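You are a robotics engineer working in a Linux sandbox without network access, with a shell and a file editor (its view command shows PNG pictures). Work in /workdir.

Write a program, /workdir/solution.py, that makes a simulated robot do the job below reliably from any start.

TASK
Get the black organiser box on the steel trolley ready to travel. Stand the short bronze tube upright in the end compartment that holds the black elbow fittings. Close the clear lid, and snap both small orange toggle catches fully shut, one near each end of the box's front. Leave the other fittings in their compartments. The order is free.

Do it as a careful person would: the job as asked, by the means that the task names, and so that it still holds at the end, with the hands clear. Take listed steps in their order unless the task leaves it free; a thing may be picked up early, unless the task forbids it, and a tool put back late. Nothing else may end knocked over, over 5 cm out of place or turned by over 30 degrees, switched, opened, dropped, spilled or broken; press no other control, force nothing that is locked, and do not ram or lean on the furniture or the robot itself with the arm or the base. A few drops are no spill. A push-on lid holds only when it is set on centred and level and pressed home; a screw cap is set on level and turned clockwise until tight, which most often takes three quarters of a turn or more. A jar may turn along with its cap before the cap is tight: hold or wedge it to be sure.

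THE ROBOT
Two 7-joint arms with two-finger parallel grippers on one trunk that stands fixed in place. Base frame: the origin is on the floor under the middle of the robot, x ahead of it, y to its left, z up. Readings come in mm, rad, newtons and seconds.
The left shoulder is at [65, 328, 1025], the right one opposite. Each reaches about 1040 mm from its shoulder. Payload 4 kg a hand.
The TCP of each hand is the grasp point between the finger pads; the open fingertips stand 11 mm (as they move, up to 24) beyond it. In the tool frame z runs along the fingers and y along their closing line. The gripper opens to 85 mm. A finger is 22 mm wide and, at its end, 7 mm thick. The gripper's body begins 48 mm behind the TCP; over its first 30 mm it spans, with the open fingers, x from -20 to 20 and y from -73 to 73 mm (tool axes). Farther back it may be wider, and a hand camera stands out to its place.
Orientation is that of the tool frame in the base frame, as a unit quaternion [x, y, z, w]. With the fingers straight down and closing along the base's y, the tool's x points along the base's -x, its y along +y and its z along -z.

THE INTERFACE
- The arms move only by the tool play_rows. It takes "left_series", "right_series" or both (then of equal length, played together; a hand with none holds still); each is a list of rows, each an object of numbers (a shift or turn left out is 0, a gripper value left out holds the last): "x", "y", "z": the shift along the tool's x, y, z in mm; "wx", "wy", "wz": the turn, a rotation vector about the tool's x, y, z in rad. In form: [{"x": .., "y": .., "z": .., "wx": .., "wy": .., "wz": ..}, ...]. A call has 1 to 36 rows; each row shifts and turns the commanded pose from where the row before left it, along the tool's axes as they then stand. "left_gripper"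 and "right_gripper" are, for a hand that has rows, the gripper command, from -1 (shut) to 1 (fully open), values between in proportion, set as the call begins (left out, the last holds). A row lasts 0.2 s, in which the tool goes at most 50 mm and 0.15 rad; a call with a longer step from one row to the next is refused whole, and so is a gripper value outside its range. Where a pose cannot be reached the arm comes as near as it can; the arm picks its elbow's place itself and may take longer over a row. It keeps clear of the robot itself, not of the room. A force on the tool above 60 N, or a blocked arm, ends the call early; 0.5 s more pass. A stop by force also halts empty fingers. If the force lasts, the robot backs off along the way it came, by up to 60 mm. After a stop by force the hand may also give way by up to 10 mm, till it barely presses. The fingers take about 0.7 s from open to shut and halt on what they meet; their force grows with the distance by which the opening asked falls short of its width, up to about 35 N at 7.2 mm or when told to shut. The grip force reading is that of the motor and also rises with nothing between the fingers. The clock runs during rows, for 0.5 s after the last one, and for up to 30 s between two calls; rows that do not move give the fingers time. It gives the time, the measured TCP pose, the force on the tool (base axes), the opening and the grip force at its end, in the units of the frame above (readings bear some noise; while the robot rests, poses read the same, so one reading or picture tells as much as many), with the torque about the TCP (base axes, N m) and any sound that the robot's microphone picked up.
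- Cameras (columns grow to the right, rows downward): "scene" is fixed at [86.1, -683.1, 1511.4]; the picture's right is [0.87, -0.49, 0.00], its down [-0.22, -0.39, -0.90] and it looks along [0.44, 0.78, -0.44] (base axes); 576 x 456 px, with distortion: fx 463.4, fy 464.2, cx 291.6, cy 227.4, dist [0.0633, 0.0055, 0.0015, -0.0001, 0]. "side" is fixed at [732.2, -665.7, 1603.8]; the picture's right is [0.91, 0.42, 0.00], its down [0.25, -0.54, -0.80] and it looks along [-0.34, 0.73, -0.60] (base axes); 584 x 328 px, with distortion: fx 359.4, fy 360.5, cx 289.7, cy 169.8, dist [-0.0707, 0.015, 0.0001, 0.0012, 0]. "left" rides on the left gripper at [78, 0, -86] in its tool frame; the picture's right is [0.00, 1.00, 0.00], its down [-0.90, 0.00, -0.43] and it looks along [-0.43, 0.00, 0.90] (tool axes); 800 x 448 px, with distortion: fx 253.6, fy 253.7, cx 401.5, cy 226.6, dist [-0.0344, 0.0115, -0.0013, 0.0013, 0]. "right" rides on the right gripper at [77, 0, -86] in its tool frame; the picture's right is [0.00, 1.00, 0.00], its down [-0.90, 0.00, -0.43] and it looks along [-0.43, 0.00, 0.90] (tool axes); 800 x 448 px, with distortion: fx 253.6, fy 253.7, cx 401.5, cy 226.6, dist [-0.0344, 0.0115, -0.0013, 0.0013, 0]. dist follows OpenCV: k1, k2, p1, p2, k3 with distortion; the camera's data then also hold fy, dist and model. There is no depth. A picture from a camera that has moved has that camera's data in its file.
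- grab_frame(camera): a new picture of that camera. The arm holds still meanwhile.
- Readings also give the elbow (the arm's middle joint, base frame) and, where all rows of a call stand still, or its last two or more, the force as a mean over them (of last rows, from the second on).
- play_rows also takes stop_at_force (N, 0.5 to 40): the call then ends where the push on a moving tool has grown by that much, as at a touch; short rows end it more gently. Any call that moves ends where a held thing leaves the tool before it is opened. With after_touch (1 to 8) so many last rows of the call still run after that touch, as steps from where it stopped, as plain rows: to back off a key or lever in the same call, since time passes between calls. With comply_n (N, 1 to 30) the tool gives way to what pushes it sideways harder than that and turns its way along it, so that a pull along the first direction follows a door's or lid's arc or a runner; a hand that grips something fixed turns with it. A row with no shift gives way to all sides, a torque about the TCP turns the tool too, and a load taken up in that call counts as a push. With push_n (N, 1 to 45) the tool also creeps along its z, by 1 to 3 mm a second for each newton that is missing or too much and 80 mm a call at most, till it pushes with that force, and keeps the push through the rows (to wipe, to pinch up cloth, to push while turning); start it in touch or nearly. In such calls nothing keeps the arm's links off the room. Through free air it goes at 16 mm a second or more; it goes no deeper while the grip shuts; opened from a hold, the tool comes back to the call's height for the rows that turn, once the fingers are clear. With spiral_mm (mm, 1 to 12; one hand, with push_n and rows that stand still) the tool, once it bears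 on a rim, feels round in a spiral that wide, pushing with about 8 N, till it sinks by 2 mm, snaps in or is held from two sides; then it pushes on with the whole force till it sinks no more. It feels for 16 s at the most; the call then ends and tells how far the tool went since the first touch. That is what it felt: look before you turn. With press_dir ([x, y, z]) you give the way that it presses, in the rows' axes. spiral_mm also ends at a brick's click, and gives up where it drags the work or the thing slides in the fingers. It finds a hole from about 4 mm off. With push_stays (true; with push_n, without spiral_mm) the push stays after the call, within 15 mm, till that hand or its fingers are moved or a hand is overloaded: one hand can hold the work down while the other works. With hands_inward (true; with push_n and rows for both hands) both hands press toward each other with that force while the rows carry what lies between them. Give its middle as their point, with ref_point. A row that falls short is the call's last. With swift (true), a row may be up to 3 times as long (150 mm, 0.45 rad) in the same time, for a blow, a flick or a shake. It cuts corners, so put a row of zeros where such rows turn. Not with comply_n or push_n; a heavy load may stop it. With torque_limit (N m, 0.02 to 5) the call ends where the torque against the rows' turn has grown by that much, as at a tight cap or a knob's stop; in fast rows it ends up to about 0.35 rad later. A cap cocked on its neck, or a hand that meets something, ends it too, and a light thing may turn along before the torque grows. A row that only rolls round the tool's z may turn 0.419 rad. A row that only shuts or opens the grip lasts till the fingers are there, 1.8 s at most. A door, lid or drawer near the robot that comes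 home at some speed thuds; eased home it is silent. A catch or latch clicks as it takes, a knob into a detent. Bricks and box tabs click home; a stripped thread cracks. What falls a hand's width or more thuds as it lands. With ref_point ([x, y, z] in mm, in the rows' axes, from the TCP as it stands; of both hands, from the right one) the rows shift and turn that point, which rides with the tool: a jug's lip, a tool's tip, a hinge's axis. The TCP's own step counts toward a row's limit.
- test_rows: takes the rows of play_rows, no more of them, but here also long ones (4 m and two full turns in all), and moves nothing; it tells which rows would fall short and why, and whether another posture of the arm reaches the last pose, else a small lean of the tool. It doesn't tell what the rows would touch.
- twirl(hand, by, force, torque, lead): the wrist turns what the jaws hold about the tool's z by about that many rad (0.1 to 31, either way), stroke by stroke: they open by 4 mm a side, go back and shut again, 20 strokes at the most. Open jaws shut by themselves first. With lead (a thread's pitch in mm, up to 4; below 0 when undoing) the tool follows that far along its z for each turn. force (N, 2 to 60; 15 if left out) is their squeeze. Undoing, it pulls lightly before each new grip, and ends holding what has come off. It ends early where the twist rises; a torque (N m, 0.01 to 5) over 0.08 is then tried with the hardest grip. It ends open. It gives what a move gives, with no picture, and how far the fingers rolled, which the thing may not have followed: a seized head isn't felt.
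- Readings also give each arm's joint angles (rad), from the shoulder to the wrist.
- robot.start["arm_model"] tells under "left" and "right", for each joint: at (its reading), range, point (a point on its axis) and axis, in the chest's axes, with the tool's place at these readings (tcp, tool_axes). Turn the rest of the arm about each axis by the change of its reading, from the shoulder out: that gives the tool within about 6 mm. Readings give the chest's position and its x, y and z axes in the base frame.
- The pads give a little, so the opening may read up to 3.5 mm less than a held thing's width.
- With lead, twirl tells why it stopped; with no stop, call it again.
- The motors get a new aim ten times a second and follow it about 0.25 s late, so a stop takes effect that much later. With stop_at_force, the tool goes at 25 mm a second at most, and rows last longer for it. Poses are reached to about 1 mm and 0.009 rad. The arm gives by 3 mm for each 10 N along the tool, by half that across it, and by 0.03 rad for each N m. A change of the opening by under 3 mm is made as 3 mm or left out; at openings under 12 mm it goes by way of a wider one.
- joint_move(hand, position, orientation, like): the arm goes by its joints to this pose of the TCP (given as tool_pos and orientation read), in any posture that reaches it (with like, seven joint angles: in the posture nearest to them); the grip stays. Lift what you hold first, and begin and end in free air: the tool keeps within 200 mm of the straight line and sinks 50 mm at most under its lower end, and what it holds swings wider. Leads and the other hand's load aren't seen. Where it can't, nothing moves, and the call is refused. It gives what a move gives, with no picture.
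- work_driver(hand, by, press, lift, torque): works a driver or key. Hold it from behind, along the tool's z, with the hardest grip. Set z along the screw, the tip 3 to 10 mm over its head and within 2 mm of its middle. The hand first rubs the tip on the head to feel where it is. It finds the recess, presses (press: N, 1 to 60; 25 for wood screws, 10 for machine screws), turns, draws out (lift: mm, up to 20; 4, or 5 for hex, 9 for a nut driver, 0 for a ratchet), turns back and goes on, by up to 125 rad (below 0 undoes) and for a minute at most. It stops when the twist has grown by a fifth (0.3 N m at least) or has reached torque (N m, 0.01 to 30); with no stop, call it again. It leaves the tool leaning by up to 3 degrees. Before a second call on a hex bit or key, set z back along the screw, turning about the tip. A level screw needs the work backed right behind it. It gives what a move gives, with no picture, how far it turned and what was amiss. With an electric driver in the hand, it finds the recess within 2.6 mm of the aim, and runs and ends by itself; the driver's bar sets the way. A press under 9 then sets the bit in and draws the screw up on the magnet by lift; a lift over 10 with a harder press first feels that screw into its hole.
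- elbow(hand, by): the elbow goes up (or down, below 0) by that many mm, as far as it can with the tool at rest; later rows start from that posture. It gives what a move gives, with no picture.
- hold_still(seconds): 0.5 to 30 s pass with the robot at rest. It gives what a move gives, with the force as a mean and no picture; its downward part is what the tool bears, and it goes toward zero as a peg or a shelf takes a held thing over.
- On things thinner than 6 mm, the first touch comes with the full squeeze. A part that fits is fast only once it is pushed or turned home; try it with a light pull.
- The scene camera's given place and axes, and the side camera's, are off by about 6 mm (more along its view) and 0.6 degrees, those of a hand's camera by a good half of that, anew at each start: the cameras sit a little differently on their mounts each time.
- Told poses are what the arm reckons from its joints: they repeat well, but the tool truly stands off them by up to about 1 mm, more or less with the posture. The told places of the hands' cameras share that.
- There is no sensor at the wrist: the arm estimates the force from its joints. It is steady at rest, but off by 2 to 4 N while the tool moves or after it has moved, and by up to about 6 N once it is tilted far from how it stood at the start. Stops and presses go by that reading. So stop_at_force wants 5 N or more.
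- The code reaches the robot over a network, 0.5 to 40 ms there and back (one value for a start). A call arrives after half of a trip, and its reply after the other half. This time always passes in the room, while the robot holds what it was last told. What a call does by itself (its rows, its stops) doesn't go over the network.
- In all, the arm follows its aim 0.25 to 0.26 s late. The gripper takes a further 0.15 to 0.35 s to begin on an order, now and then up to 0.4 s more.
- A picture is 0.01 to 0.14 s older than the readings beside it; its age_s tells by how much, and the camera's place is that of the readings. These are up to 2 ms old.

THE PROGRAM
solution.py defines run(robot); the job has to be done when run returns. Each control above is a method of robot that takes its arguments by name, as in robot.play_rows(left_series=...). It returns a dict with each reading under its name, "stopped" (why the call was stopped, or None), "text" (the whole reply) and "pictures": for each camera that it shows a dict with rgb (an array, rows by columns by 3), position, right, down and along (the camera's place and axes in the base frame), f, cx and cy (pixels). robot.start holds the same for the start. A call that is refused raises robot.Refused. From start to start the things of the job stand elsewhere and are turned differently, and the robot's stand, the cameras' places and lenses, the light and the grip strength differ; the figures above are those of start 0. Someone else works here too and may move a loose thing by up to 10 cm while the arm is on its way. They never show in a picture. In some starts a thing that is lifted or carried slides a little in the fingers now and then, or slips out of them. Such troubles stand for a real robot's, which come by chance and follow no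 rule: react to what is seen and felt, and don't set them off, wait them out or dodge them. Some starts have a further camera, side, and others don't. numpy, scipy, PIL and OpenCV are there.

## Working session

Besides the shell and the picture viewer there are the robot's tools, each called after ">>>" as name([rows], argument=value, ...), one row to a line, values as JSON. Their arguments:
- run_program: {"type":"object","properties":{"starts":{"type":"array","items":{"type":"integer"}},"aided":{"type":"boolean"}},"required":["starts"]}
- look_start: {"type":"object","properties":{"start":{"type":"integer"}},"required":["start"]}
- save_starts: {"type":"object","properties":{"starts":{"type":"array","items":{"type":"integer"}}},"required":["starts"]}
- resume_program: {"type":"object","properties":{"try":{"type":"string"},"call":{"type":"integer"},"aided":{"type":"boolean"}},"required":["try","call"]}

Start 0 reads:
time_s: 0.0
left_tool_pos: [373.8, 335.8, 1129.6]
left_orientation: [-0.001, 1.0, 0.0, 0.0]
left_force: [0.0, 0.0, 0.0]
left_moment: [0.0, 0.0, 0.0]
left_opening: 85.2
left_finger_force: 0.0
left_joint angles: [1.881, -0.555, 1.178, 1.62, 0.517, 1.731, 2.466]
left_elbow: [135.2, 534.1, 1384.7]
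right_tool_pos: [374.5, -335.9, 1129.6]
right_orientation: [0.002, 1.0, -0.002, 0.002]
right_force: [0.0, 0.0, 0.0]
right_moment: [0.0, 0.0, 0.0]
right_opening: 85.2
right_finger_force: 0.1
right_joint angles: [-1.874, -0.302, -1.408, 1.567, -0.297, 1.618, -2.686]
right_elbow: [88.9, -202.1, 1424.9]
chest position: [-0.1, 0.2, 1024.9]
chest axes: [[1.0, 0.0, 0.0], [0.0, 1.0, 0.0], [0.0, 0.0, 1.0]]
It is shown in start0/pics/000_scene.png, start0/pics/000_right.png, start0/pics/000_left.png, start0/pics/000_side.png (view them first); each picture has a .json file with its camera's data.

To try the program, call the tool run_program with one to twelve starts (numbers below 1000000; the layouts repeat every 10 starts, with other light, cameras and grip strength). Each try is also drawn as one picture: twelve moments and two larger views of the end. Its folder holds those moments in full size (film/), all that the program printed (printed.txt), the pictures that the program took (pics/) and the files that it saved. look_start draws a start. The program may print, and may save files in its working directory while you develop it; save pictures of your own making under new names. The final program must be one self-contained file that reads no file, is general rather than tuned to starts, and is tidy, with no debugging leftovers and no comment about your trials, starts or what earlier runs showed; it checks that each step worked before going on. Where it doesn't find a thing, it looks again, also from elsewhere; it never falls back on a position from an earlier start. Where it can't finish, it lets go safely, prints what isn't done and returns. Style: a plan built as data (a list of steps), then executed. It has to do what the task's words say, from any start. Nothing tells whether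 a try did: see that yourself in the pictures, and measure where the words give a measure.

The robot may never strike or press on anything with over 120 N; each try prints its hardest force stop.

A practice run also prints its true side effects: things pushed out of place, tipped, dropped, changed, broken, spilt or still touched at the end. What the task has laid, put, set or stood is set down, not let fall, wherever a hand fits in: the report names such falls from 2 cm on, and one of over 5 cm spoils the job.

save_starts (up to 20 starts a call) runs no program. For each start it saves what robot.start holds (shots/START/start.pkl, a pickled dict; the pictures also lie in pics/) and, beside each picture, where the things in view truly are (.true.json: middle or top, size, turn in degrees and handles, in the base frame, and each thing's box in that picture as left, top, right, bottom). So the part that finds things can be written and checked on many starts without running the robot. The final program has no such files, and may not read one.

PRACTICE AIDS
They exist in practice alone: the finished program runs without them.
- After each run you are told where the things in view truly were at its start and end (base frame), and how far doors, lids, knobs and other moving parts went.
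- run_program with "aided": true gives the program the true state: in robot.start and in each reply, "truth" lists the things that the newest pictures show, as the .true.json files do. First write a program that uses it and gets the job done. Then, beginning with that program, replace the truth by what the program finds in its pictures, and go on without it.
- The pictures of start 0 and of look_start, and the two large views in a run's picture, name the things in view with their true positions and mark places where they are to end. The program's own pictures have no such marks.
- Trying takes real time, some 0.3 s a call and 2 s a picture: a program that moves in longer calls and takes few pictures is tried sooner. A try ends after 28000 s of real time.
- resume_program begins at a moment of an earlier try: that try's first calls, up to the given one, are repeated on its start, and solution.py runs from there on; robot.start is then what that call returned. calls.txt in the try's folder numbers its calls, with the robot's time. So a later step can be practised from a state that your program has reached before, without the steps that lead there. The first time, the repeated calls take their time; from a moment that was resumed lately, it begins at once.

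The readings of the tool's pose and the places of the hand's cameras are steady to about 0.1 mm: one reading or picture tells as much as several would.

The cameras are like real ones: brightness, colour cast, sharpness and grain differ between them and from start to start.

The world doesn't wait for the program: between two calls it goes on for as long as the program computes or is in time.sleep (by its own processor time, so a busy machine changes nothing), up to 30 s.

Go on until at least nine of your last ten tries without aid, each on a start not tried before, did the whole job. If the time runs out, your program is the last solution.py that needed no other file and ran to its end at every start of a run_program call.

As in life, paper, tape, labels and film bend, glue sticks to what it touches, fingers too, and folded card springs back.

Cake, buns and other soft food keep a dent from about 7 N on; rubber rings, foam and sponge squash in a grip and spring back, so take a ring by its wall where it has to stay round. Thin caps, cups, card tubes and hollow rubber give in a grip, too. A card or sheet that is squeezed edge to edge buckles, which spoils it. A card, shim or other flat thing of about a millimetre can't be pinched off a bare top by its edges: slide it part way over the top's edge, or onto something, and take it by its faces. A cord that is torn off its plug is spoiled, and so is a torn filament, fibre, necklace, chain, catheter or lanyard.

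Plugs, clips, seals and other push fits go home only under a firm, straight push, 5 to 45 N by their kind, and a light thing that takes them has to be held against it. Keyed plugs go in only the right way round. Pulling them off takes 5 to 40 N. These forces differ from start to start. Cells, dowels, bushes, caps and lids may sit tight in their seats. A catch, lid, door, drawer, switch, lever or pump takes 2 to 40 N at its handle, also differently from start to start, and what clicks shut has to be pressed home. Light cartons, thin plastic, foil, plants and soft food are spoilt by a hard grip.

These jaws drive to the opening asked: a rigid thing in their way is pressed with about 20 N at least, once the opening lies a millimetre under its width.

```bash
cd /workdir; ls -laR . | head -50; cat start0/pics/*.json | head -100; python3 -V; nproc; free -g
```

```text
.:
total 16
drwxr-xr-x  4 agent agent 4096 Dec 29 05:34 .
drwxr-xr-x 22 root  root  4096 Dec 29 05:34 ..
drwxr-xr-x  2 agent agent 4096 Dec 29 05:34 pics
drwxr-xr-x  3 agent agent 4096 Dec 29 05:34 start0

./pics:
total 8
drwxr-xr-x 2 agent agent 4096 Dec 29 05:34 .
drwxr-xr-x 4 agent agent 4096 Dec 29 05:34 ..

./start0:
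total 12
drwxr-xr-x 3 agent agent 4096 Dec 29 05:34 .
drwxr-xr-x 4 agent agent 4096 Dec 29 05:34 ..
drwxr-xr-x 2 agent agent 4096 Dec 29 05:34 pics

./start0/pics:
total 1668
drwxr-xr-x 2 agent agent   4096 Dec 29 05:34 .
drwxr-xr-x 3 agent agent   4096 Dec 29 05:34 ..
-rw-r--r-- 1 agent agent    273 Jan  1  1970 000_left.json
-rw-r--r-- 1 agent agent 522475 Jan  1  1970 000_left.png
-rw-r--r-- 1 agent agent    275 Jan  1  1970 000_right.json
-rw-r--r-- 1 agent agent 496543 Jan  1  1970 000_right.png
-rw-r--r-- 1 agent agent    273 Jan  1  1970 000_scene.json
-rw-r--r-- 1 agent agent 340649 Jan  1  1970 000_scene.png
-rw-r--r-- 1 agent agent    272 Jan  1  1970 000_side.json
-rw-r--r-- 1 agent agent 315150 Jan  1  1970 000_side.png
{"position": [295.4, 335.4, 1215.4], "right": [-0.0023, 1.0, -0.0009], "down": [0.9026, 0.0024, 0.4305], "along": [0.4305, 0.0002, -0.9026], "f": 253.6, "cx": 401.5, "cy": 226.6, "fy": 253.7, "dist": [-0.0344, 0.0115, -0.0013, 0.0013, 0], "model": "radial", "age_s": 0.093}{"position": [297.4, -335.8, 1215.3], "right": [0.0033, 1.0, -0.0043], "down": [0.9014, -0.0011, 0.4331], "along": [0.4331, -0.0053, -0.9013], "f": 253.6, "cx": 401.5, "cy": 226.6, "fy": 253.7, "dist": [-0.0344, 0.0115, -0.0013, 0.0013, 0], "model": "radial", "age_s": 0.092}{"position": [86.1, -683.1, 1511.4], "right": [0.873, -0.4876, 0.0], "down": [-0.2162, -0.3871, -0.8963], "along": [0.4371, 0.7825, -0.4434], "f": 463.4, "cx": 291.6, "cy": 227.4, "fy": 464.2, "dist": [0.0633, 0.0055, 0.0015, -0.0001, 0], "model": "radial", "age_s": 0.073}{"position": [732.2, -665.7, 1603.8], "right": [0.907, 0.4211, 0.0], "down": [0.2529, -0.5447, -0.7996], "along": [-0.3367, 0.7252, -0.6005], "f": 359.4, "cx": 289.7, "cy": 169.8, "fy": 360.5, "dist": [-0.0707, 0.015, 0.0001, 0.0012, 0],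 "model": "radial", "age_s": 0.095}Python 3.13.15
2
               total        used        free      shared  buff/cache   available
Mem:               3           0           3           0           0           3
Swap:              0           0           0
```

View /workdir/start0/pics/000_scene.png

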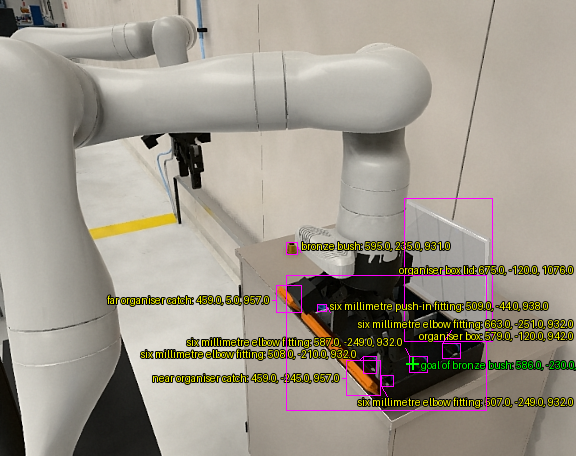

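View /workdir/start0/pics/000_right.png

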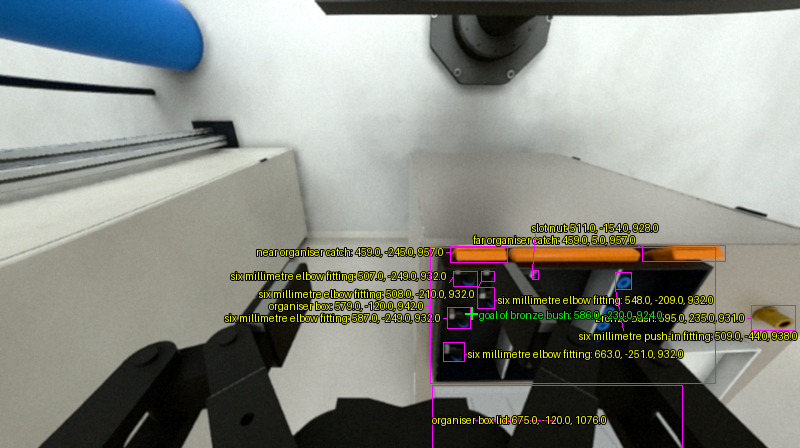

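View /workdir/start0/pics/000_left.png

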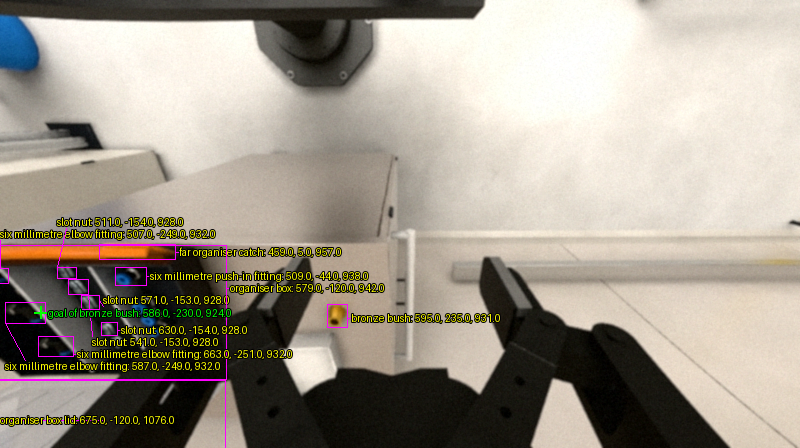

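View /workdir/start0/pics/000_side.png

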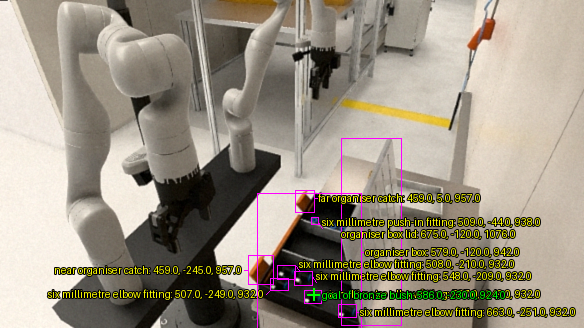

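>>> save_starts(starts=[0,1,2,3,4,5,6,7,8,9,10,11,12,13,14,15,16,17,18,19])

```text
shots/0: start.pkl, pics/000_scene.true.json, pics/000_right.true.json, pics/000_left.true.json, pics/000_side.true.json
shots/1: start.pkl, pics/000_scene.true.json, pics/000_right.true.json, pics/000_left.true.json, pics/000_side.true.json
shots/2: start.pkl, pics/000_scene.true.json, pics/000_right.true.json, pics/000_left.true.json, pics/000_side.true.json
shots/3: start.pkl, pics/000_scene.true.json, pics/000_right.true.json, pics/000_left.true.json, pics/000_side.true.json
shots/4: start.pkl, pics/000_scene.true.json, pics/000_right.true.json, pics/000_left.true.json, pics/000_side.true.json
shots/5: start.pkl, pics/000_scene.true.json, pics/000_right.true.json, pics/000_left.true.json, pics/000_side.true.json
shots/6: start.pkl, pics/000_scene.true.json, pics/000_right.true.json, pics/000_left.true.json, pics/000_side.true.json
shots/7: start.pkl, pics/000_scene.true.json, pics/000_right.true.json, pics/000_left.true.json, pics/000_side.true.json
shots/8: start.pkl, pics/000_scene.true.json, pics/000_right.true.json, pics/000_left.true.json, pics/000_side.true.json
shots/9: start.pkl, pics/000_scene.true.json, pics/000_right.true.json, pics/000_left.true.json, pics/000_side.true.json
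shots/10: start.pkl, pics/000_scene.true.json, pics/000_right.true.json, pics/000_left.true.json, pics/000_side.true.json
shots/11: start.pkl, pics/000_scene.true.json, pics/000_right.true.json, pics/000_left.true.json, pics/000_side.true.json
shots/12: start.pkl, pics/000_scene.true.json, pics/000_right.true.json, pics/000_left.true.json, pics/000_side.true.json
shots/13: start.pkl, pics/000_scene.true.json, pics/000_right.true.json, pics/000_left.true.json, pics/000_side.true.json
shots/14: start.pkl, pics/000_scene.true.json, pics/000_right.true.json, pics/000_left.true.json, pics/000_side.true.json
shots/15: start.pkl, pics/000_scene.true.json, pics/000_right.true.json, pics/000_left.true.json, pics/000_side.true.json
shots/16: start.pkl, pics/000_scene.true.json, pics/000_right.true.json, pics/000_left.true.json, pics/000_side.true.json
shots/17: start.pkl, pics/000_scene.true.json, pics/000_right.true.json, pics/000_left.true.json, pics/000_side.true.json
shots/18: start.pkl, pics/000_scene.true.json, pics/000_right.true.json, pics/000_left.true.json, pics/000_side.true.json
shots/19: start.pkl, pics/000_scene.true.json, pics/000_right.true.json, pics/000_left.true.json, pics/000_side.true.json
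```

```bash
cd /workdir; ls shots/0 shots/0/pics; cat shots/0/pics/000_right.true.json; echo; python3 -c "
import pickle
d=pickle.load(open('shots/0/start.pkl','rb'))
for k,v in d.items():
    if k=='pictures':
        for c,p in v.items(): print(c,{kk:(vv if kk!='rgb' else vv.shape) for kk,vv in p.items()})
    else: print(k,repr(v))
"
```

```text
shots/0:
pics
start.pkl

shots/0/pics:
000_left.json
000_left.png
000_left.true.json
000_right.json
000_right.png
000_right.true.json
000_scene.json
000_scene.png
000_scene.true.json
000_side.json
000_side.png
000_side.true.json
{"time_s": 0.0, "things": [{"name": "bronze bush", "centre": [595.0, 235.0, 931.0], "size": [30.0, 26.0, 22.0], "yaw": 154.0, "tilt": 0, "foot_top_z": [920.0, 942.0], "box": [751, 305, 795, 330]}, {"name": "organiser box front compartment", "top": [586.0, -230.0, 924.0], "size": [200.0, 96.0], "yaw": 0.0}, {"name": "organiser box lid", "centre": [675.0, -120.0, 1076.0], "handles": [[647.0, -120.0, 1185.0]], "moves": "turns", "axis": [0.0, 1.0, 0.0], "pivot": [698.0, -120.0, 966.0], "now": 75.0, "shut_open": [0.0, 100.0], "box": [432, 385, 682, 455]}, {"name": "near organiser catch", "centre": [459.0, -245.0, 957.0], "handles": [[450.0, -245.0, 963.0]], "moves": "turns", "axis": [0.0, -1.0, 0.0], "pivot": [480.0, -245.0, 950.0], "now": 45.0, "shut_open": [0.0, 70.0], "box": [450, 246, 507, 262]}, {"name": "far organiser catch", "centre": [459.0, 5.0, 957.0], "handles": [[450.0, 5.0, 963.0]], "moves": "turns", "axis": [0.0, -1.0, 0.0], "pivot": [480.0, 5.0, 950.0], "now": 45.0, "shut_open": [0.0, 70.0], "box": [642, 245, 725, 261]}, {"name": "six millimetre elbow fitting", "centre": [507.0, -249.0, 932.0], "size": [31.0, 32.0, 16.0], "yaw": -4.0, "tilt": 0, "foot_top_z": [924.0, 940.0], "box": [453, 271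, 477, 286]}, {"name": "six millimetre elbow fitting", "centre": [508.0, -210.0, 932.0], "size": [31.0, 32.0, 16.0], "yaw": 0.0, "tilt": 0, "foot_top_z": [924.0, 940.0], "box": [481, 271, 494, 281]}, {"name": "six millimetre elbow fitting", "centre": [548.0, -209.0, 932.0], "size": [31.0, 32.0, 16.0], "yaw": 1.0, "tilt": 0, "foot_top_z": [924.0, 940.0], "box": [477, 287, 494, 308]}, {"name": "six millimetre elbow fitting", "centre": [587.0, -249.0, 932.0], "size": [31.0, 32.0, 16.0], "yaw": 0.0, "tilt": 0, "foot_top_z": [924.0, 940.0], "box": [447, 307, 470, 328]}, {"name": "slot nut", "centre": [511.0, -154.0, 928.0], "size": [22.0, 14.0, 8.0], "yaw": -5.0, "tilt": 0, "foot_top_z": [924.0, 932.0], "box": [532, 270, 538, 279]}, {"name": "slot nut", "centre": [541.0, -153.0, 928.0], "size": [22.0, 14.0, 8.0], "yaw": 4.0, "tilt": 0, "foot_top_z": [924.0, 932.0]}, {"name": "slot nut", "centre": [571.0, -153.0, 928.0], "size": [22.0, 14.0, 8.0], "yaw": 0.0, "tilt": 0, "foot_top_z": [924.0, 932.0]}, {"name": "organiser box", "centre": [579.0, -120.0, 942.0], "size": [234.0, 330.0, 45.0], "yaw": 0.0, "tilt": 0, "foot_top_z": [920.0, 965.0], "box": [430, 247, 715, 383]}, {"name": "six millimetre elbow fitting", "centre": [663.0, -251.0, 932.0], "size": [31.0, 32.0, 16.0], "yaw": -2.0, "tilt": 0, "foot_top_z": [924.0, 940.0], "box": [443, 342, 464, 361]}, {"name": "slot nut", "centre": [630.0, -154.0, 928.0], "size": [22.0, 14.0, 8.0], "yaw": -3.0, "tilt": 0, "foot_top_z": [924.0, 932.0]}, {"name": "six millimetre push-in fitting", "centre": [509.0, -44.0, 938.0], "size": [18.0, 15.0, 29.0], "yaw": 2.0, "tilt": 0, "foot_top_z": [924.0, 953.0], "box": [615, 272, 631, 289]}]}
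stopped None
text 'time_s: 0.0\nleft_tool_pos: [373.8, 335.8, 1129.6]\nleft_orientation: [-0.001, 1.0, 0.0, 0.0]\nleft_force: [0.0, 0.0, 0.0]\nleft_moment: [0.0, 0.0, 0.0]\nleft_opening: 85.2\nleft_finger_force: 0.0\nleft_joint angles: [1.881, -0.555, 1.178, 1.62, 0.517, 1.731, 2.466]\nleft_elbow: [135.2, 534.1, 1384.7]\nright_tool_pos: [374.5, -335.9, 1129.6]\nright_orientation: [0.002, 1.0, -0.002, 0.002]\nright_force: [0.0, 0.0, 0.0]\nright_moment: [0.0, 0.0, 0.0]\nright_opening: 85.2\nright_finger_force: 0.1\nright_joint angles: [-1.874, -0.302, -1.408, 1.567, -0.297, 1.618, -2.686]\nright_elbow: [88.9, -202.1, 1424.9]\nchest position: [-0.1, 0.2, 1024.9]\nchest axes: [[1.0, 0.0, 0.0], [0.0, 1.0, 0.0], [0.0, 0.0, 1.0]]'
time_s 0.0
left_tool_pos [373.8, 335.8, 1129.6]
left_orientation [-0.001, 1.0, 0.0, 0.0]
left_force [0.0, 0.0, 0.0]
left_moment [0.0, 0.0, 0.0]
left_opening 85.2
left_finger_force 0.0
left_joint angles [1.881, -0.555, 1.178, 1.62, 0.517, 1.731, 2.466]
left_elbow [135.2, 534.1, 1384.7]
right_tool_pos [374.5, -335.9, 1129.6]
right_orientation [0.002, 1.0, -0.002, 0.002]
right_force [0.0, 0.0, 0.0]
right_moment [0.0, 0.0, 0.0]
right_opening 85.2
right_finger_force 0.1
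right_joint angles [-1.874, -0.302, -1.408, 1.567, -0.297, 1.618, -2.686]
right_elbow [88.9, -202.1, 1424.9]
chest position [-0.1, 0.2, 1024.9]
chest axes [[1.0, 0.0, 0.0], [0.0, 1.0, 0.0], [0.0, 0.0, 1.0]]
scene {'position': array([  86.1, -683.1, 1511.4]), 'right': array([ 0.873 , -0.4876,  0.    ]), 'down': array([-0.2162, -0.3871, -0.8963]), 'along': array([ 0.4371,  0.7825, -0.4434]), 'f': 463.4, 'cx': 291.6, 'cy': 227.4, 'fy': 464.2, 'dist': array([ 0.0633,  0.0055,  0.0015, -0.0001,  0.    ]), 'model': 'radial', 'age_s': 0.073, 'rgb': (456, 576, 3)}
right {'position': array([ 297.4, -335.8, 1215.3]), 'right': array([ 0.0033,  1.    , -0.0043]), 'down': array([ 0.9014, -0.0011,  0.4331]), 'along': array([ 0.4331, -0.0053, -0.9013]), 'f': 253.6, 'cx': 401.5, 'cy': 226.6, 'fy': 253.7, 'dist': array([-0.0344,  0.0115, -0.0013,  0.0013,  0.    ]), 'model': 'radial', 'age_s': 0.092, 'rgb': (448, 800, 3)}
left {'position': array([ 295.4,  335.4, 1215.4]), 'right': array([-2.3e-03,  1.0e+00, -9.0e-04]), 'down': array([0.9026, 0.0024, 0.4305]), 'along': array([ 4.305e-01,  2.000e-04, -9.026e-01]), 'f': 253.6, 'cx': 401.5, 'cy': 226.6, 'fy': 253.7, 'dist': array([-0.0344,  0.0115, -0.0013,  0.0013,  0.    ]), 'model': 'radial', 'age_s': 0.093, 'rgb': (448, 800, 3)}
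side {'position': array([ 732.2, -665.7, 1603.8]), 'right': array([0.907 , 0.4211, 0.    ]), 'down': array([ 0.2529, -0.5447, -0.7996]), 'along': array([-0.3367,  0.7252, -0.6005]), 'f': 359.4, 'cx': 289.7, 'cy': 169.8, 'fy': 360.5, 'dist': array([-0.0707,  0.015 ,  0.0001,  0.0012,  0.    ]), 'model': 'radial', 'age_s': 0.095, 'rgb': (328, 584, 3)}
arm_model {'left': {'at': [1.88181, -0.55554, 1.17792, 1.61932, 0.51662, 1.73172, 2.46563], 'range': [[-3.05433, 3.05433], [-2.19911, 2.19911], [-3.05433, 3.05433], [0.03491, 2.53073], [-3.05433, 3.05433], [-2.04204, 2.04204], [-3.05433, 3.05433]], 'point': [[60.0, 330.0, -128.4], [65.1, 328.4, 0.0], [105.1, 432.0, 178.8], [135.2, 533.6, 360.6], [292.1, 401.2, 397.2], [373.7, 335.8, 414.2], [373.7, 335.7, 246.7]], 'axis': [[0.0, 0.0, -1.0], [0.952, -0.306, 0.0], [0.1613, 0.5021, 0.8497], [0.6047, 0.6301, -0.4872], [0.7712, -0.616, 0.1605], [0.624, 0.7814, 0.0004], [0.0004, 0.0001, -1.0]], 'slides': [False, False, False, False, False, False, False], 'tcp': [373.7, 335.7, 104.7], 'tool_axes': [[-1.0, -0.0021, -0.0004], [-0.0021, 1.0, 0.0001], [0.0004, 0.0001, -1.0]]}, 'right': {'at': [-1.87518, -0.30177, -1.40813, 1.56748, -0.29671, 1.61809, -2.68606], 'range': [[-3.05433, 3.05433], [-2.19911, 2.19911], [-3.05433, 3.05433], [0.03491, 2.53073], [-3.05433, 3.05433], [-2.04204, 2.04204], [-3.05433, 3.05433]], 'point': [[60.0, -330.0, -128.4], [54.9, -328.4, 0.0], [67.5, -266.8, 200.9], [89.1, -201.8, 399.9], [278.5, -288.5, 408.7], [373.4, -335.2, 414.2], [374.0, -335.6, 246.7]], 'axis': [[0.0, 0.0, 1.0], [0.954, -0.2997, 0.0], [-0.0891, -0.2835, -0.9548], [0.4369, 0.8503, -0.2933], [-0.8954, 0.4424, -0.0514], [0.443, 0.8965, -0.0013], [-0.0031, 0.0029, 1.0]], 'slides': [False, False, False, False, False, False, False], 'tcp': [374.4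, -336.0, 104.7], 'tool_axes': [[-1.0, 0.0034, -0.0031], [0.0034, 1.0, -0.0029], [0.0031, -0.0029, -1.0]]}}
```

```bash
cd /workdir; cat > truth.py <<'E'
import json,glob,pickle
def things(s):
    out={}
    for f in glob.glob(f'shots/{s}/pics/*.true.json'):
        for t in json.load(open(f))['things']:
            t=dict(t); t.pop('box',None)
            out[(t['name'],str(t.get('centre',t.get('top'))))]=t
    return list(out.values())
if __name__=='__main__':
  for s in range(20):
    d=pickle.load(open(f'shots/{s}/start.pkl','rb'))
    print('---',s,list(d['pictures']),d['left_tool_pos'],d['right_tool_pos'],d['chest position'])
    for t in sorted(things(s),key=lambda t:t['name']):
        if s in(0,1,2) or (s<10 and ('organiser' in t['name'] or 'bush' in t['name'])) or t['name'] in('organiser box','bronze bush'):
            print('  ',*[v for k,v in t.items()])
E
python3 truth.py
```

```text
--- 0 ['scene', 'right', 'left', 'side'] [373.8, 335.8, 1129.6] [374.5, -335.9, 1129.6] [-0.1, 0.2, 1024.9]
   bronze bush [595.0, 235.0, 931.0] [30.0, 26.0, 22.0] 154.0 0 [920.0, 942.0]
   far organiser catch [459.0, 5.0, 957.0] [[450.0, 5.0, 963.0]] turns [0.0, -1.0, 0.0] [480.0, 5.0, 950.0] 45.0 [0.0, 70.0]
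   near organiser catch [459.0, -245.0, 957.0] [[450.0, -245.0, 963.0]] turns [0.0, -1.0, 0.0] [480.0, -245.0, 950.0] 45.0 [0.0, 70.0]
   organiser box [579.0, -120.0, 942.0] [234.0, 330.0, 45.0] 0.0 0 [920.0, 965.0]
   organiser box front compartment [586.0, -230.0, 924.0] [200.0, 96.0] 0.0
   organiser box lid [675.0, -120.0, 1076.0] [[647.0, -120.0, 1185.0]] turns [0.0, 1.0, 0.0] [698.0, -120.0, 966.0] 75.0 [0.0, 100.0]
   six millimetre elbow fitting [507.0, -249.0, 932.0] [31.0, 32.0, 16.0] -4.0 0 [924.0, 940.0]
   six millimetre elbow fitting [508.0, -210.0, 932.0] [31.0, 32.0, 16.0] 0.0 0 [924.0, 940.0]
   six millimetre elbow fitting [548.0, -209.0, 932.0] [31.0, 32.0, 16.0] 1.0 0 [924.0, 940.0]
   six millimetre elbow fitting [587.0, -249.0, 932.0] [31.0, 32.0, 16.0] 0.0 0 [924.0, 940.0]
   six millimetre elbow fitting [663.0, -251.0, 932.0] [31.0, 32.0, 16.0] -2.0 0 [924.0, 940.0]
   six millimetre push-in fitting [509.0, -44.0, 938.0] [18.0, 15.0, 29.0] 2.0 0 [924.0, 953.0]
   slot nut [511.0, -154.0, 928.0] [22.0, 14.0, 8.0] -5.0 0 [924.0, 932.0]
   slot nut [541.0, -153.0, 928.0] [22.0, 14.0, 8.0] 4.0 0 [924.0, 932.0]
   slot nut [571.0, -153.0, 928.0] [22.0, 14.0, 8.0] 0.0 0 [924.0, 932.0]
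   slot nut [630.0, -154.0, 928.0] [22.0, 14.0, 8.0] -3.0 0 [924.0, 932.0]
--- 1 ['scene', 'right', 'left', 'side'] [373.5, 335.3, 1129.1] [373.6, -335.3, 1129.1] [-0.0, -0.1, 1024.9]
   bronze bush [541.0, 224.0, 931.0] [30.0, 26.0, 22.0] 135.0 0 [920.0, 942.0]
   far organiser catch [461.0, 147.0, 957.0] [[452.0, 148.0, 963.0]] turns [-0.11, -0.99, 0.0] [481.0, 145.0, 950.0] 45.0 [0.0, 70.0]
   near organiser catch [433.0, -101.0, 957.0] [[424.0, -100.0, 963.0]] turns [-0.11, -0.99, 0.0] [454.0, -104.0, 950.0] 45.0 [0.0, 70.0]
   organiser box front compartment [561.0, -100.0, 924.0] [200.0, 96.0] -6.0
   organiser box lid [662.0, -1.0, 1076.0] [[633.0, 2.0, 1185.0]] turns [0.11, 0.99, 0.0] [684.0, -3.0, 966.0] 75.0 [0.0, 100.0]
   six millimetre elbow fitting [481.0, -111.0, 932.0] [31.0, 32.0, 16.0] -10.0 0 [924.0, 940.0]
   six millimetre elbow fitting [560.0, -120.0, 932.0] [31.0, 32.0, 16.0] -7.0 0 [924.0, 940.0]
   six millimetre elbow fitting [485.0, -72.0, 932.0] [31.0, 32.0, 16.0] -6.0 0 [924.0, 940.0]
   six millimetre elbow fitting [526.0, -76.0, 932.0] [31.0, 32.0, 16.0] -5.0 0 [924.0, 940.0]
   six millimetre elbow fitting [636.0, -129.0, 932.0] [31.0, 32.0, 16.0] -8.0 0 [924.0, 940.0]
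   six millimetre push-in fitting [505.0, 93.0, 938.0] [18.0, 15.0, 29.0] -5.0 0 [924.0, 953.0]
   six millimetre push-in fitting [556.0, 86.0, 938.0] [18.0, 15.0, 29.0] -6.0 0 [924.0, 953.0]
   six millimetre push-in fitting [581.0, 85.0, 938.0] [18.0, 15.0, 29.0] -8.0 0 [924.0, 953.0]
   six millimetre push-in fitting [607.0, 80.0, 938.0] [18.0, 15.0, 29.0] -8.0 0 [924.0, 953.0]
   slot nut [495.0, -17.0, 928.0] [22.0, 14.0, 8.0] -11.0 0 [924.0, 932.0]
   slot nut [525.0, -19.0, 928.0] [22.0, 14.0, 8.0] -2.0 0 [924.0, 932.0]
--- 2 ['scene', 'right', 'left', 'side'] [373.9, 336.2, 1129.4] [373.4, -335.5, 1129.6] [-0.1, 0.1, 1024.9]
   bronze bush [601.0, 309.0, 931.0] [30.0, 26.0, 22.0] 139.0 0 [920.0, 942.0]
   far organiser catch [470.0, 55.0, 957.0] [[461.0, 55.0, 963.0]] turns [0.0, -1.0, 0.0] [491.0, 55.0, 950.0] 45.0 [0.0, 70.0]
   near organiser catch [470.0, -195.0, 957.0] [[461.0, -195.0, 963.0]] turns [0.0, -1.0, 0.0] [491.0, -195.0, 950.0] 45.0 [0.0, 70.0]
   organiser box [590.0, -70.0, 942.0] [234.0, 330.0, 45.0] 0.0 0 [920.0, 965.0]
   organiser box front compartment [597.0, -180.0, 924.0] [200.0, 96.0] 0.0
   organiser box lid [686.0, -70.0, 1076.0] [[658.0, -70.0, 1185.0]] turns [0.0, 1.0, 0.0] [709.0, -70.0, 966.0] 75.0 [0.0, 100.0]
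   six millimetre elbow fitting [518.0, -199.0, 932.0] [31.0, 32.0, 16.0] -4.0 0 [924.0, 940.0]
   six millimetre elbow fitting [519.0, -160.0, 932.0] [31.0, 32.0, 16.0] 0.0 0 [924.0, 940.0]
   six millimetre elbow fitting [559.0, -159.0, 932.0] [31.0, 32.0, 16.0] 1.0 0 [924.0, 940.0]
   six millimetre elbow fitting [598.0, -199.0, 932.0] [31.0, 32.0, 16.0] 0.0 0 [924.0, 940.0]
   six millimetre elbow fitting [674.0, -201.0, 932.0] [31.0, 32.0, 16.0] -2.0 0 [924.0, 940.0]
   six millimetre push-in fitting [520.0, 6.0, 938.0] [18.0, 15.0, 29.0] 2.0 0 [924.0, 953.0]
   slot nut [522.0, -104.0, 928.0] [22.0, 14.0, 8.0] -5.0 0 [924.0, 932.0]
   slot nut [552.0, -103.0, 928.0] [22.0, 14.0, 8.0] 4.0 0 [924.0, 932.0]
   slot nut [582.0, -103.0, 928.0] [22.0, 14.0, 8.0] 0.0 0 [924.0, 932.0]
   slot nut [641.0, -104.0, 928.0] [22.0, 14.0, 8.0] -3.0 0 [924.0, 932.0]
--- 3 ['scene', 'right', 'left', 'side'] [373.9, 335.0, 1129.4] [373.6, -335.2, 1129.3] [-0.1, -0.0, 1025.1]
   bronze bush [568.0, 205.0, 931.0] [30.0, 26.0, 22.0] -116.0 0 [920.0, 942.0]
   far organiser catch [457.0, 55.0, 957.0] [[448.0, 55.0, 963.0]] turns [0.0, -1.0, 0.0] [478.0, 55.0, 950.0] 45.0 [0.0, 70.0]
   near organiser catch [457.0, -195.0, 957.0] [[448.0, -195.0, 963.0]] turns [0.0, -1.0, 0.0] [478.0, -195.0, 950.0] 45.0 [0.0, 70.0]
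   organiser box [577.0, -70.0, 942.0] [234.0, 330.0, 45.0] 0.0 0 [920.0, 965.0]
   organiser box front compartment [584.0, -180.0, 924.0] [200.0, 96.0] 0.0
   organiser box lid [673.0, -70.0, 1076.0] [[645.0, -70.0, 1185.0]] turns [0.0, 1.0, 0.0] [696.0, -70.0, 966.0] 75.0 [0.0, 100.0]
--- 4 ['scene', 'right', 'left', 'side'] [373.7, 335.6, 1129.9] [374.0, -335.2, 1129.6] [-0.0, -0.1, 1024.8]
   bronze bush [498.0, 178.0, 931.0] [30.0, 26.0, 22.0] 174.0 0 [920.0, 942.0]
   far organiser catch [468.0, 96.0, 957.0] [[459.0, 97.0, 963.0]] turns [-0.04, -1.0, 0.0] [489.0, 96.0, 950.0] 45.0 [0.0, 70.0]
   near organiser catch [457.0, -153.0, 957.0] [[448.0, -153.0, 963.0]] turns [-0.04, -1.0, 0.0] [478.0, -154.0, 950.0] 45.0 [0.0, 70.0]
   organiser box front compartment [584.0, -144.0, 924.0] [200.0, 96.0] -2.0
   organiser box lid [678.0, -38.0, 1076.0] [[650.0, -37.0, 1185.0]] turns [0.04, 1.0, 0.0] [701.0, -39.0, 966.0] 75.0 [0.0, 100.0]
--- 5 ['scene', 'right', 'left', 'side'] [373.8, 335.2, 1129.4] [373.6, -335.7, 1128.9] [-0.0, -0.3, 1025.0]
   bronze bush [546.0, 217.0, 931.0] [30.0, 26.0, 22.0] -17.0 0 [920.0, 942.0]
   far organiser catch [516.0, -15.0, 957.0] [[507.0, -16.0, 963.0]] turns [0.09, -1.0, 0.0] [536.0, -13.0, 950.0] 45.0 [0.0, 70.0]
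   near organiser catch [538.0, -264.0, 957.0] [[529.0, -265.0, 963.0]] turns [0.09, -1.0, 0.0] [559.0, -262.0, 950.0] 45.0 [0.0, 70.0]
   organiser box [646.0, -129.0, 942.0] [234.0, 330.0, 45.0] 5.0 0 [920.0, 965.0]
   organiser box front compartment [663.0, -238.0, 924.0] [200.0, 96.0] 5.0
   organiser box lid [742.0, -120.0, 1076.0] [[714.0, -123.0, 1185.0]] turns [-0.09, 1.0, 0.0] [765.0, -118.0, 966.0] 75.0 [0.0, 100.0]
--- 6 ['scene', 'right', 'left', 'side'] [373.8, 335.3, 1129.3] [373.7, -335.0, 1128.6] [0.1, 0.1, 1024.9]
   bronze bush [493.0, 298.0, 931.0] [30.0, 26.0, 22.0] -159.0 0 [920.0, 942.0]
   far organiser catch [443.0, 55.0, 957.0] [[434.0, 55.0, 963.0]] turns [0.0, -1.0, 0.0] [464.0, 55.0, 950.0] 45.0 [0.0, 70.0]
   near organiser catch [443.0, -195.0, 957.0] [[434.0, -195.0, 963.0]] turns [0.0, -1.0, 0.0] [464.0, -195.0, 950.0] 45.0 [0.0, 70.0]
   organiser box [563.0, -70.0, 942.0] [234.0, 330.0, 45.0] 0.0 0 [920.0, 965.0]
   organiser box front compartment [570.0, -180.0, 924.0] [200.0, 96.0] 0.0
   organiser box lid [659.0, -70.0, 1076.0] [[631.0, -70.0, 1185.0]] turns [0.0, 1.0, 0.0] [682.0, -70.0, 966.0] 75.0 [0.0, 100.0]
--- 7 ['scene', 'right', 'left', 'side'] [373.4, 335.0, 1129.5] [373.7, -335.6, 1129.4] [0.0, 0.2, 1024.9]
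   bronze bush [514.0, 197.0, 931.0] [30.0, 26.0, 22.0] -162.0 0 [920.0, 942.0]
   far organiser catch [520.0, -5.0, 957.0] [[512.0, -5.0, 963.0]] turns [-0.02, -1.0, 0.0] [541.0, -5.0, 950.0] 45.0 [0.0, 70.0]
   near organiser catch [516.0, -255.0, 957.0] [[507.0, -255.0, 963.0]] turns [-0.02, -1.0, 0.0] [537.0, -255.0, 950.0] 45.0 [0.0, 70.0]
   organiser box [638.0, -132.0, 942.0] [234.0, 330.0, 45.0] -1.0 0 [920.0, 965.0]
   organiser box front compartment [643.0, -242.0, 924.0] [200.0, 96.0] -1.0
   organiser box lid [734.0, -134.0, 1076.0] [[706.0, -133.0, 1185.0]] turns [0.02, 1.0, 0.0] [757.0, -134.0, 966.0] 75.0 [0.0, 100.0]
--- 8 ['scene', 'right', 'left', 'side'] [373.7, 335.3, 1129.5] [373.6, -335.3, 1129.2] [0.0, -0.1, 1024.7]
   bronze bush [584.0, 203.0, 931.0] [30.0, 26.0, 22.0] -152.0 0 [920.0, 942.0]
   far organiser catch [503.0, 81.0, 957.0] [[494.0, 81.0, 963.0]] turns [0.0, -1.0, 0.0] [524.0, 81.0, 950.0] 45.0 [0.0, 70.0]
   near organiser catch [503.0, -169.0, 957.0] [[494.0, -169.0, 963.0]] turns [0.0, -1.0, 0.0] [524.0, -169.0, 950.0] 45.0 [0.0, 70.0]
   organiser box [623.0, -44.0, 942.0] [234.0, 330.0, 45.0] 0.0 0 [920.0, 965.0]
   organiser box front compartment [630.0, -154.0, 924.0] [200.0, 96.0] 0.0
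   organiser box lid [719.0, -44.0, 1076.0] [[691.0, -44.0, 1185.0]] turns [0.0, 1.0, 0.0] [742.0, -44.0, 966.0] 75.0 [0.0, 100.0]
--- 9 ['scene', 'right', 'left', 'side'] [373.8, 335.0, 1129.6] [373.9, -334.9, 1129.8] [-0.1, -0.0, 1024.8]
   bronze bush [654.0, 116.0, 931.0] [30.0, 26.0, 22.0] 108.0 0 [920.0, 942.0]
   far organiser catch [497.0, -19.0, 957.0] [[489.0, -18.0, 963.0]] turns [-0.1, -0.99, 0.0] [518.0, -21.0, 950.0] 45.0 [0.0, 70.0]
   near organiser catch [472.0, -268.0, 957.0] [[463.0, -267.0, 963.0]] turns [-0.1, -0.99, 0.0] [493.0, -270.0, 950.0] 45.0 [0.0, 70.0]
   organiser box [604.0, -155.0, 942.0] [234.0, 330.0, 45.0] -6.0 0 [920.0, 965.0]
   organiser box front compartment [600.0, -265.0, 924.0] [200.0, 96.0] -6.0
   organiser box lid [700.0, -165.0, 1076.0] [[671.0, -162.0, 1185.0]] turns [0.1, 0.99, 0.0] [722.0, -167.0, 966.0] 75.0 [0.0, 100.0]
--- 10 ['scene', 'right', 'left', 'side'] [373.7, 335.8, 1129.3] [372.9, -335.0, 1128.6] [-0.1, 0.1, 1024.7]
   bronze bush [595.0, 235.0, 931.0] [30.0, 26.0, 22.0] 154.0 0 [920.0, 942.0]
   organiser box [579.0, -120.0, 942.0] [234.0, 330.0, 45.0] 0.0 0 [920.0, 965.0]
--- 11 ['scene', 'right', 'left', 'side'] [373.4, 335.4, 1129.1] [373.4, -335.7, 1129.1] [-0.0, 0.0, 1024.7]
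   bronze bush [541.0, 224.0, 931.0] [30.0, 26.0, 22.0] 135.0 0 [920.0, 942.0]
--- 12 ['scene', 'right', 'left', 'side'] [373.9, 335.3, 1129.2] [373.9, -335.0, 1129.5] [-0.1, 0.0, 1024.8]
   bronze bush [601.0, 309.0, 931.0] [30.0, 26.0, 22.0] 139.0 0 [920.0, 942.0]
   organiser box [590.0, -70.0, 942.0] [234.0, 330.0, 45.0] 0.0 0 [920.0, 965.0]
--- 13 ['scene', 'right', 'left', 'side'] [373.4, 334.7, 1130.3] [373.6, -334.9, 1129.4] [-0.1, 0.0, 1024.7]
   bronze bush [568.0, 205.0, 931.0] [30.0, 26.0, 22.0] -116.0 0 [920.0, 942.0]
   organiser box [577.0, -70.0, 942.0] [234.0, 330.0, 45.0] 0.0 0 [920.0, 965.0]
--- 14 ['scene', 'right', 'left', 'side'] [374.0, 335.5, 1129.7] [374.1, -335.7, 1129.6] [0.1, -0.1, 1024.9]
   bronze bush [498.0, 178.0, 931.0] [30.0, 26.0, 22.0] 174.0 0 [920.0, 942.0]
--- 15 ['scene', 'right', 'left', 'side'] [373.7, 335.1, 1129.4] [373.5, -335.4, 1129.1] [-0.1, -0.2, 1024.9]
   bronze bush [546.0, 217.0, 931.0] [30.0, 26.0, 22.0] -17.0 0 [920.0, 942.0]
   organiser box [646.0, -129.0, 942.0] [234.0, 330.0, 45.0] 5.0 0 [920.0, 965.0]
--- 16 ['scene', 'right', 'left', 'side'] [373.4, 335.4, 1129.6] [374.0, -335.1, 1129.4] [-0.1, 0.1, 1024.6]
   bronze bush [493.0, 298.0, 931.0] [30.0, 26.0, 22.0] -159.0 0 [920.0, 942.0]
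   organiser box [563.0, -70.0, 942.0] [234.0, 330.0, 45.0] 0.0 0 [920.0, 965.0]
--- 17 ['scene', 'right', 'left', 'side'] [373.9, 335.1, 1129.5] [373.5, -334.5, 1128.7] [0.2, 0.0, 1024.8]
   bronze bush [514.0, 197.0, 931.0] [30.0, 26.0, 22.0] -162.0 0 [920.0, 942.0]
   organiser box [638.0, -132.0, 942.0] [234.0, 330.0, 45.0] -1.0 0 [920.0, 965.0]
--- 18 ['scene', 'right', 'left', 'side'] [374.2, 334.8, 1130.1] [373.7, -335.0, 1129.2] [0.2, 0.1, 1024.8]
   bronze bush [584.0, 203.0, 931.0] [30.0, 26.0, 22.0] -152.0 0 [920.0, 942.0]
   organiser box [623.0, -44.0, 942.0] [234.0, 330.0, 45.0] 0.0 0 [920.0, 965.0]
--- 19 ['scene', 'right', 'left', 'side'] [373.7, 335.4, 1129.4] [372.9, -335.9, 1129.3] [0.0, -0.1, 1024.6]
   bronze bush [654.0, 116.0, 931.0] [30.0, 26.0, 22.0] 108.0 0 [920.0, 942.0]
   organiser box [604.0, -155.0, 942.0] [234.0, 330.0, 45.0] -6.0 0 [920.0, 965.0]
```

```bash
cd /workdir; python3 -c "
import pickle,numpy as np,cv2
from PIL import Image
for name,rng in (('a',range(0,5)),('b',range(5,10))):
  rows=[]
  for s in rng:
    d=pickle.load(open(f'shots/{s}/start.pkl','rb'))['pictures']
    rows.append(np.hstack([cv2.resize(d[c]['rgb'],(int(d[c]['rgb'].shape[1]*330/d[c]['rgb'].shape[0]),330)) if c!='scene' else cv2.resize(d[c]['rgb'],(440,330)) for c in ('scene','right','left')]))
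  Image.fromarray(np.vstack(rows)).save(f'pics/m_{name}.png')
"
```

```text
(no output)
```

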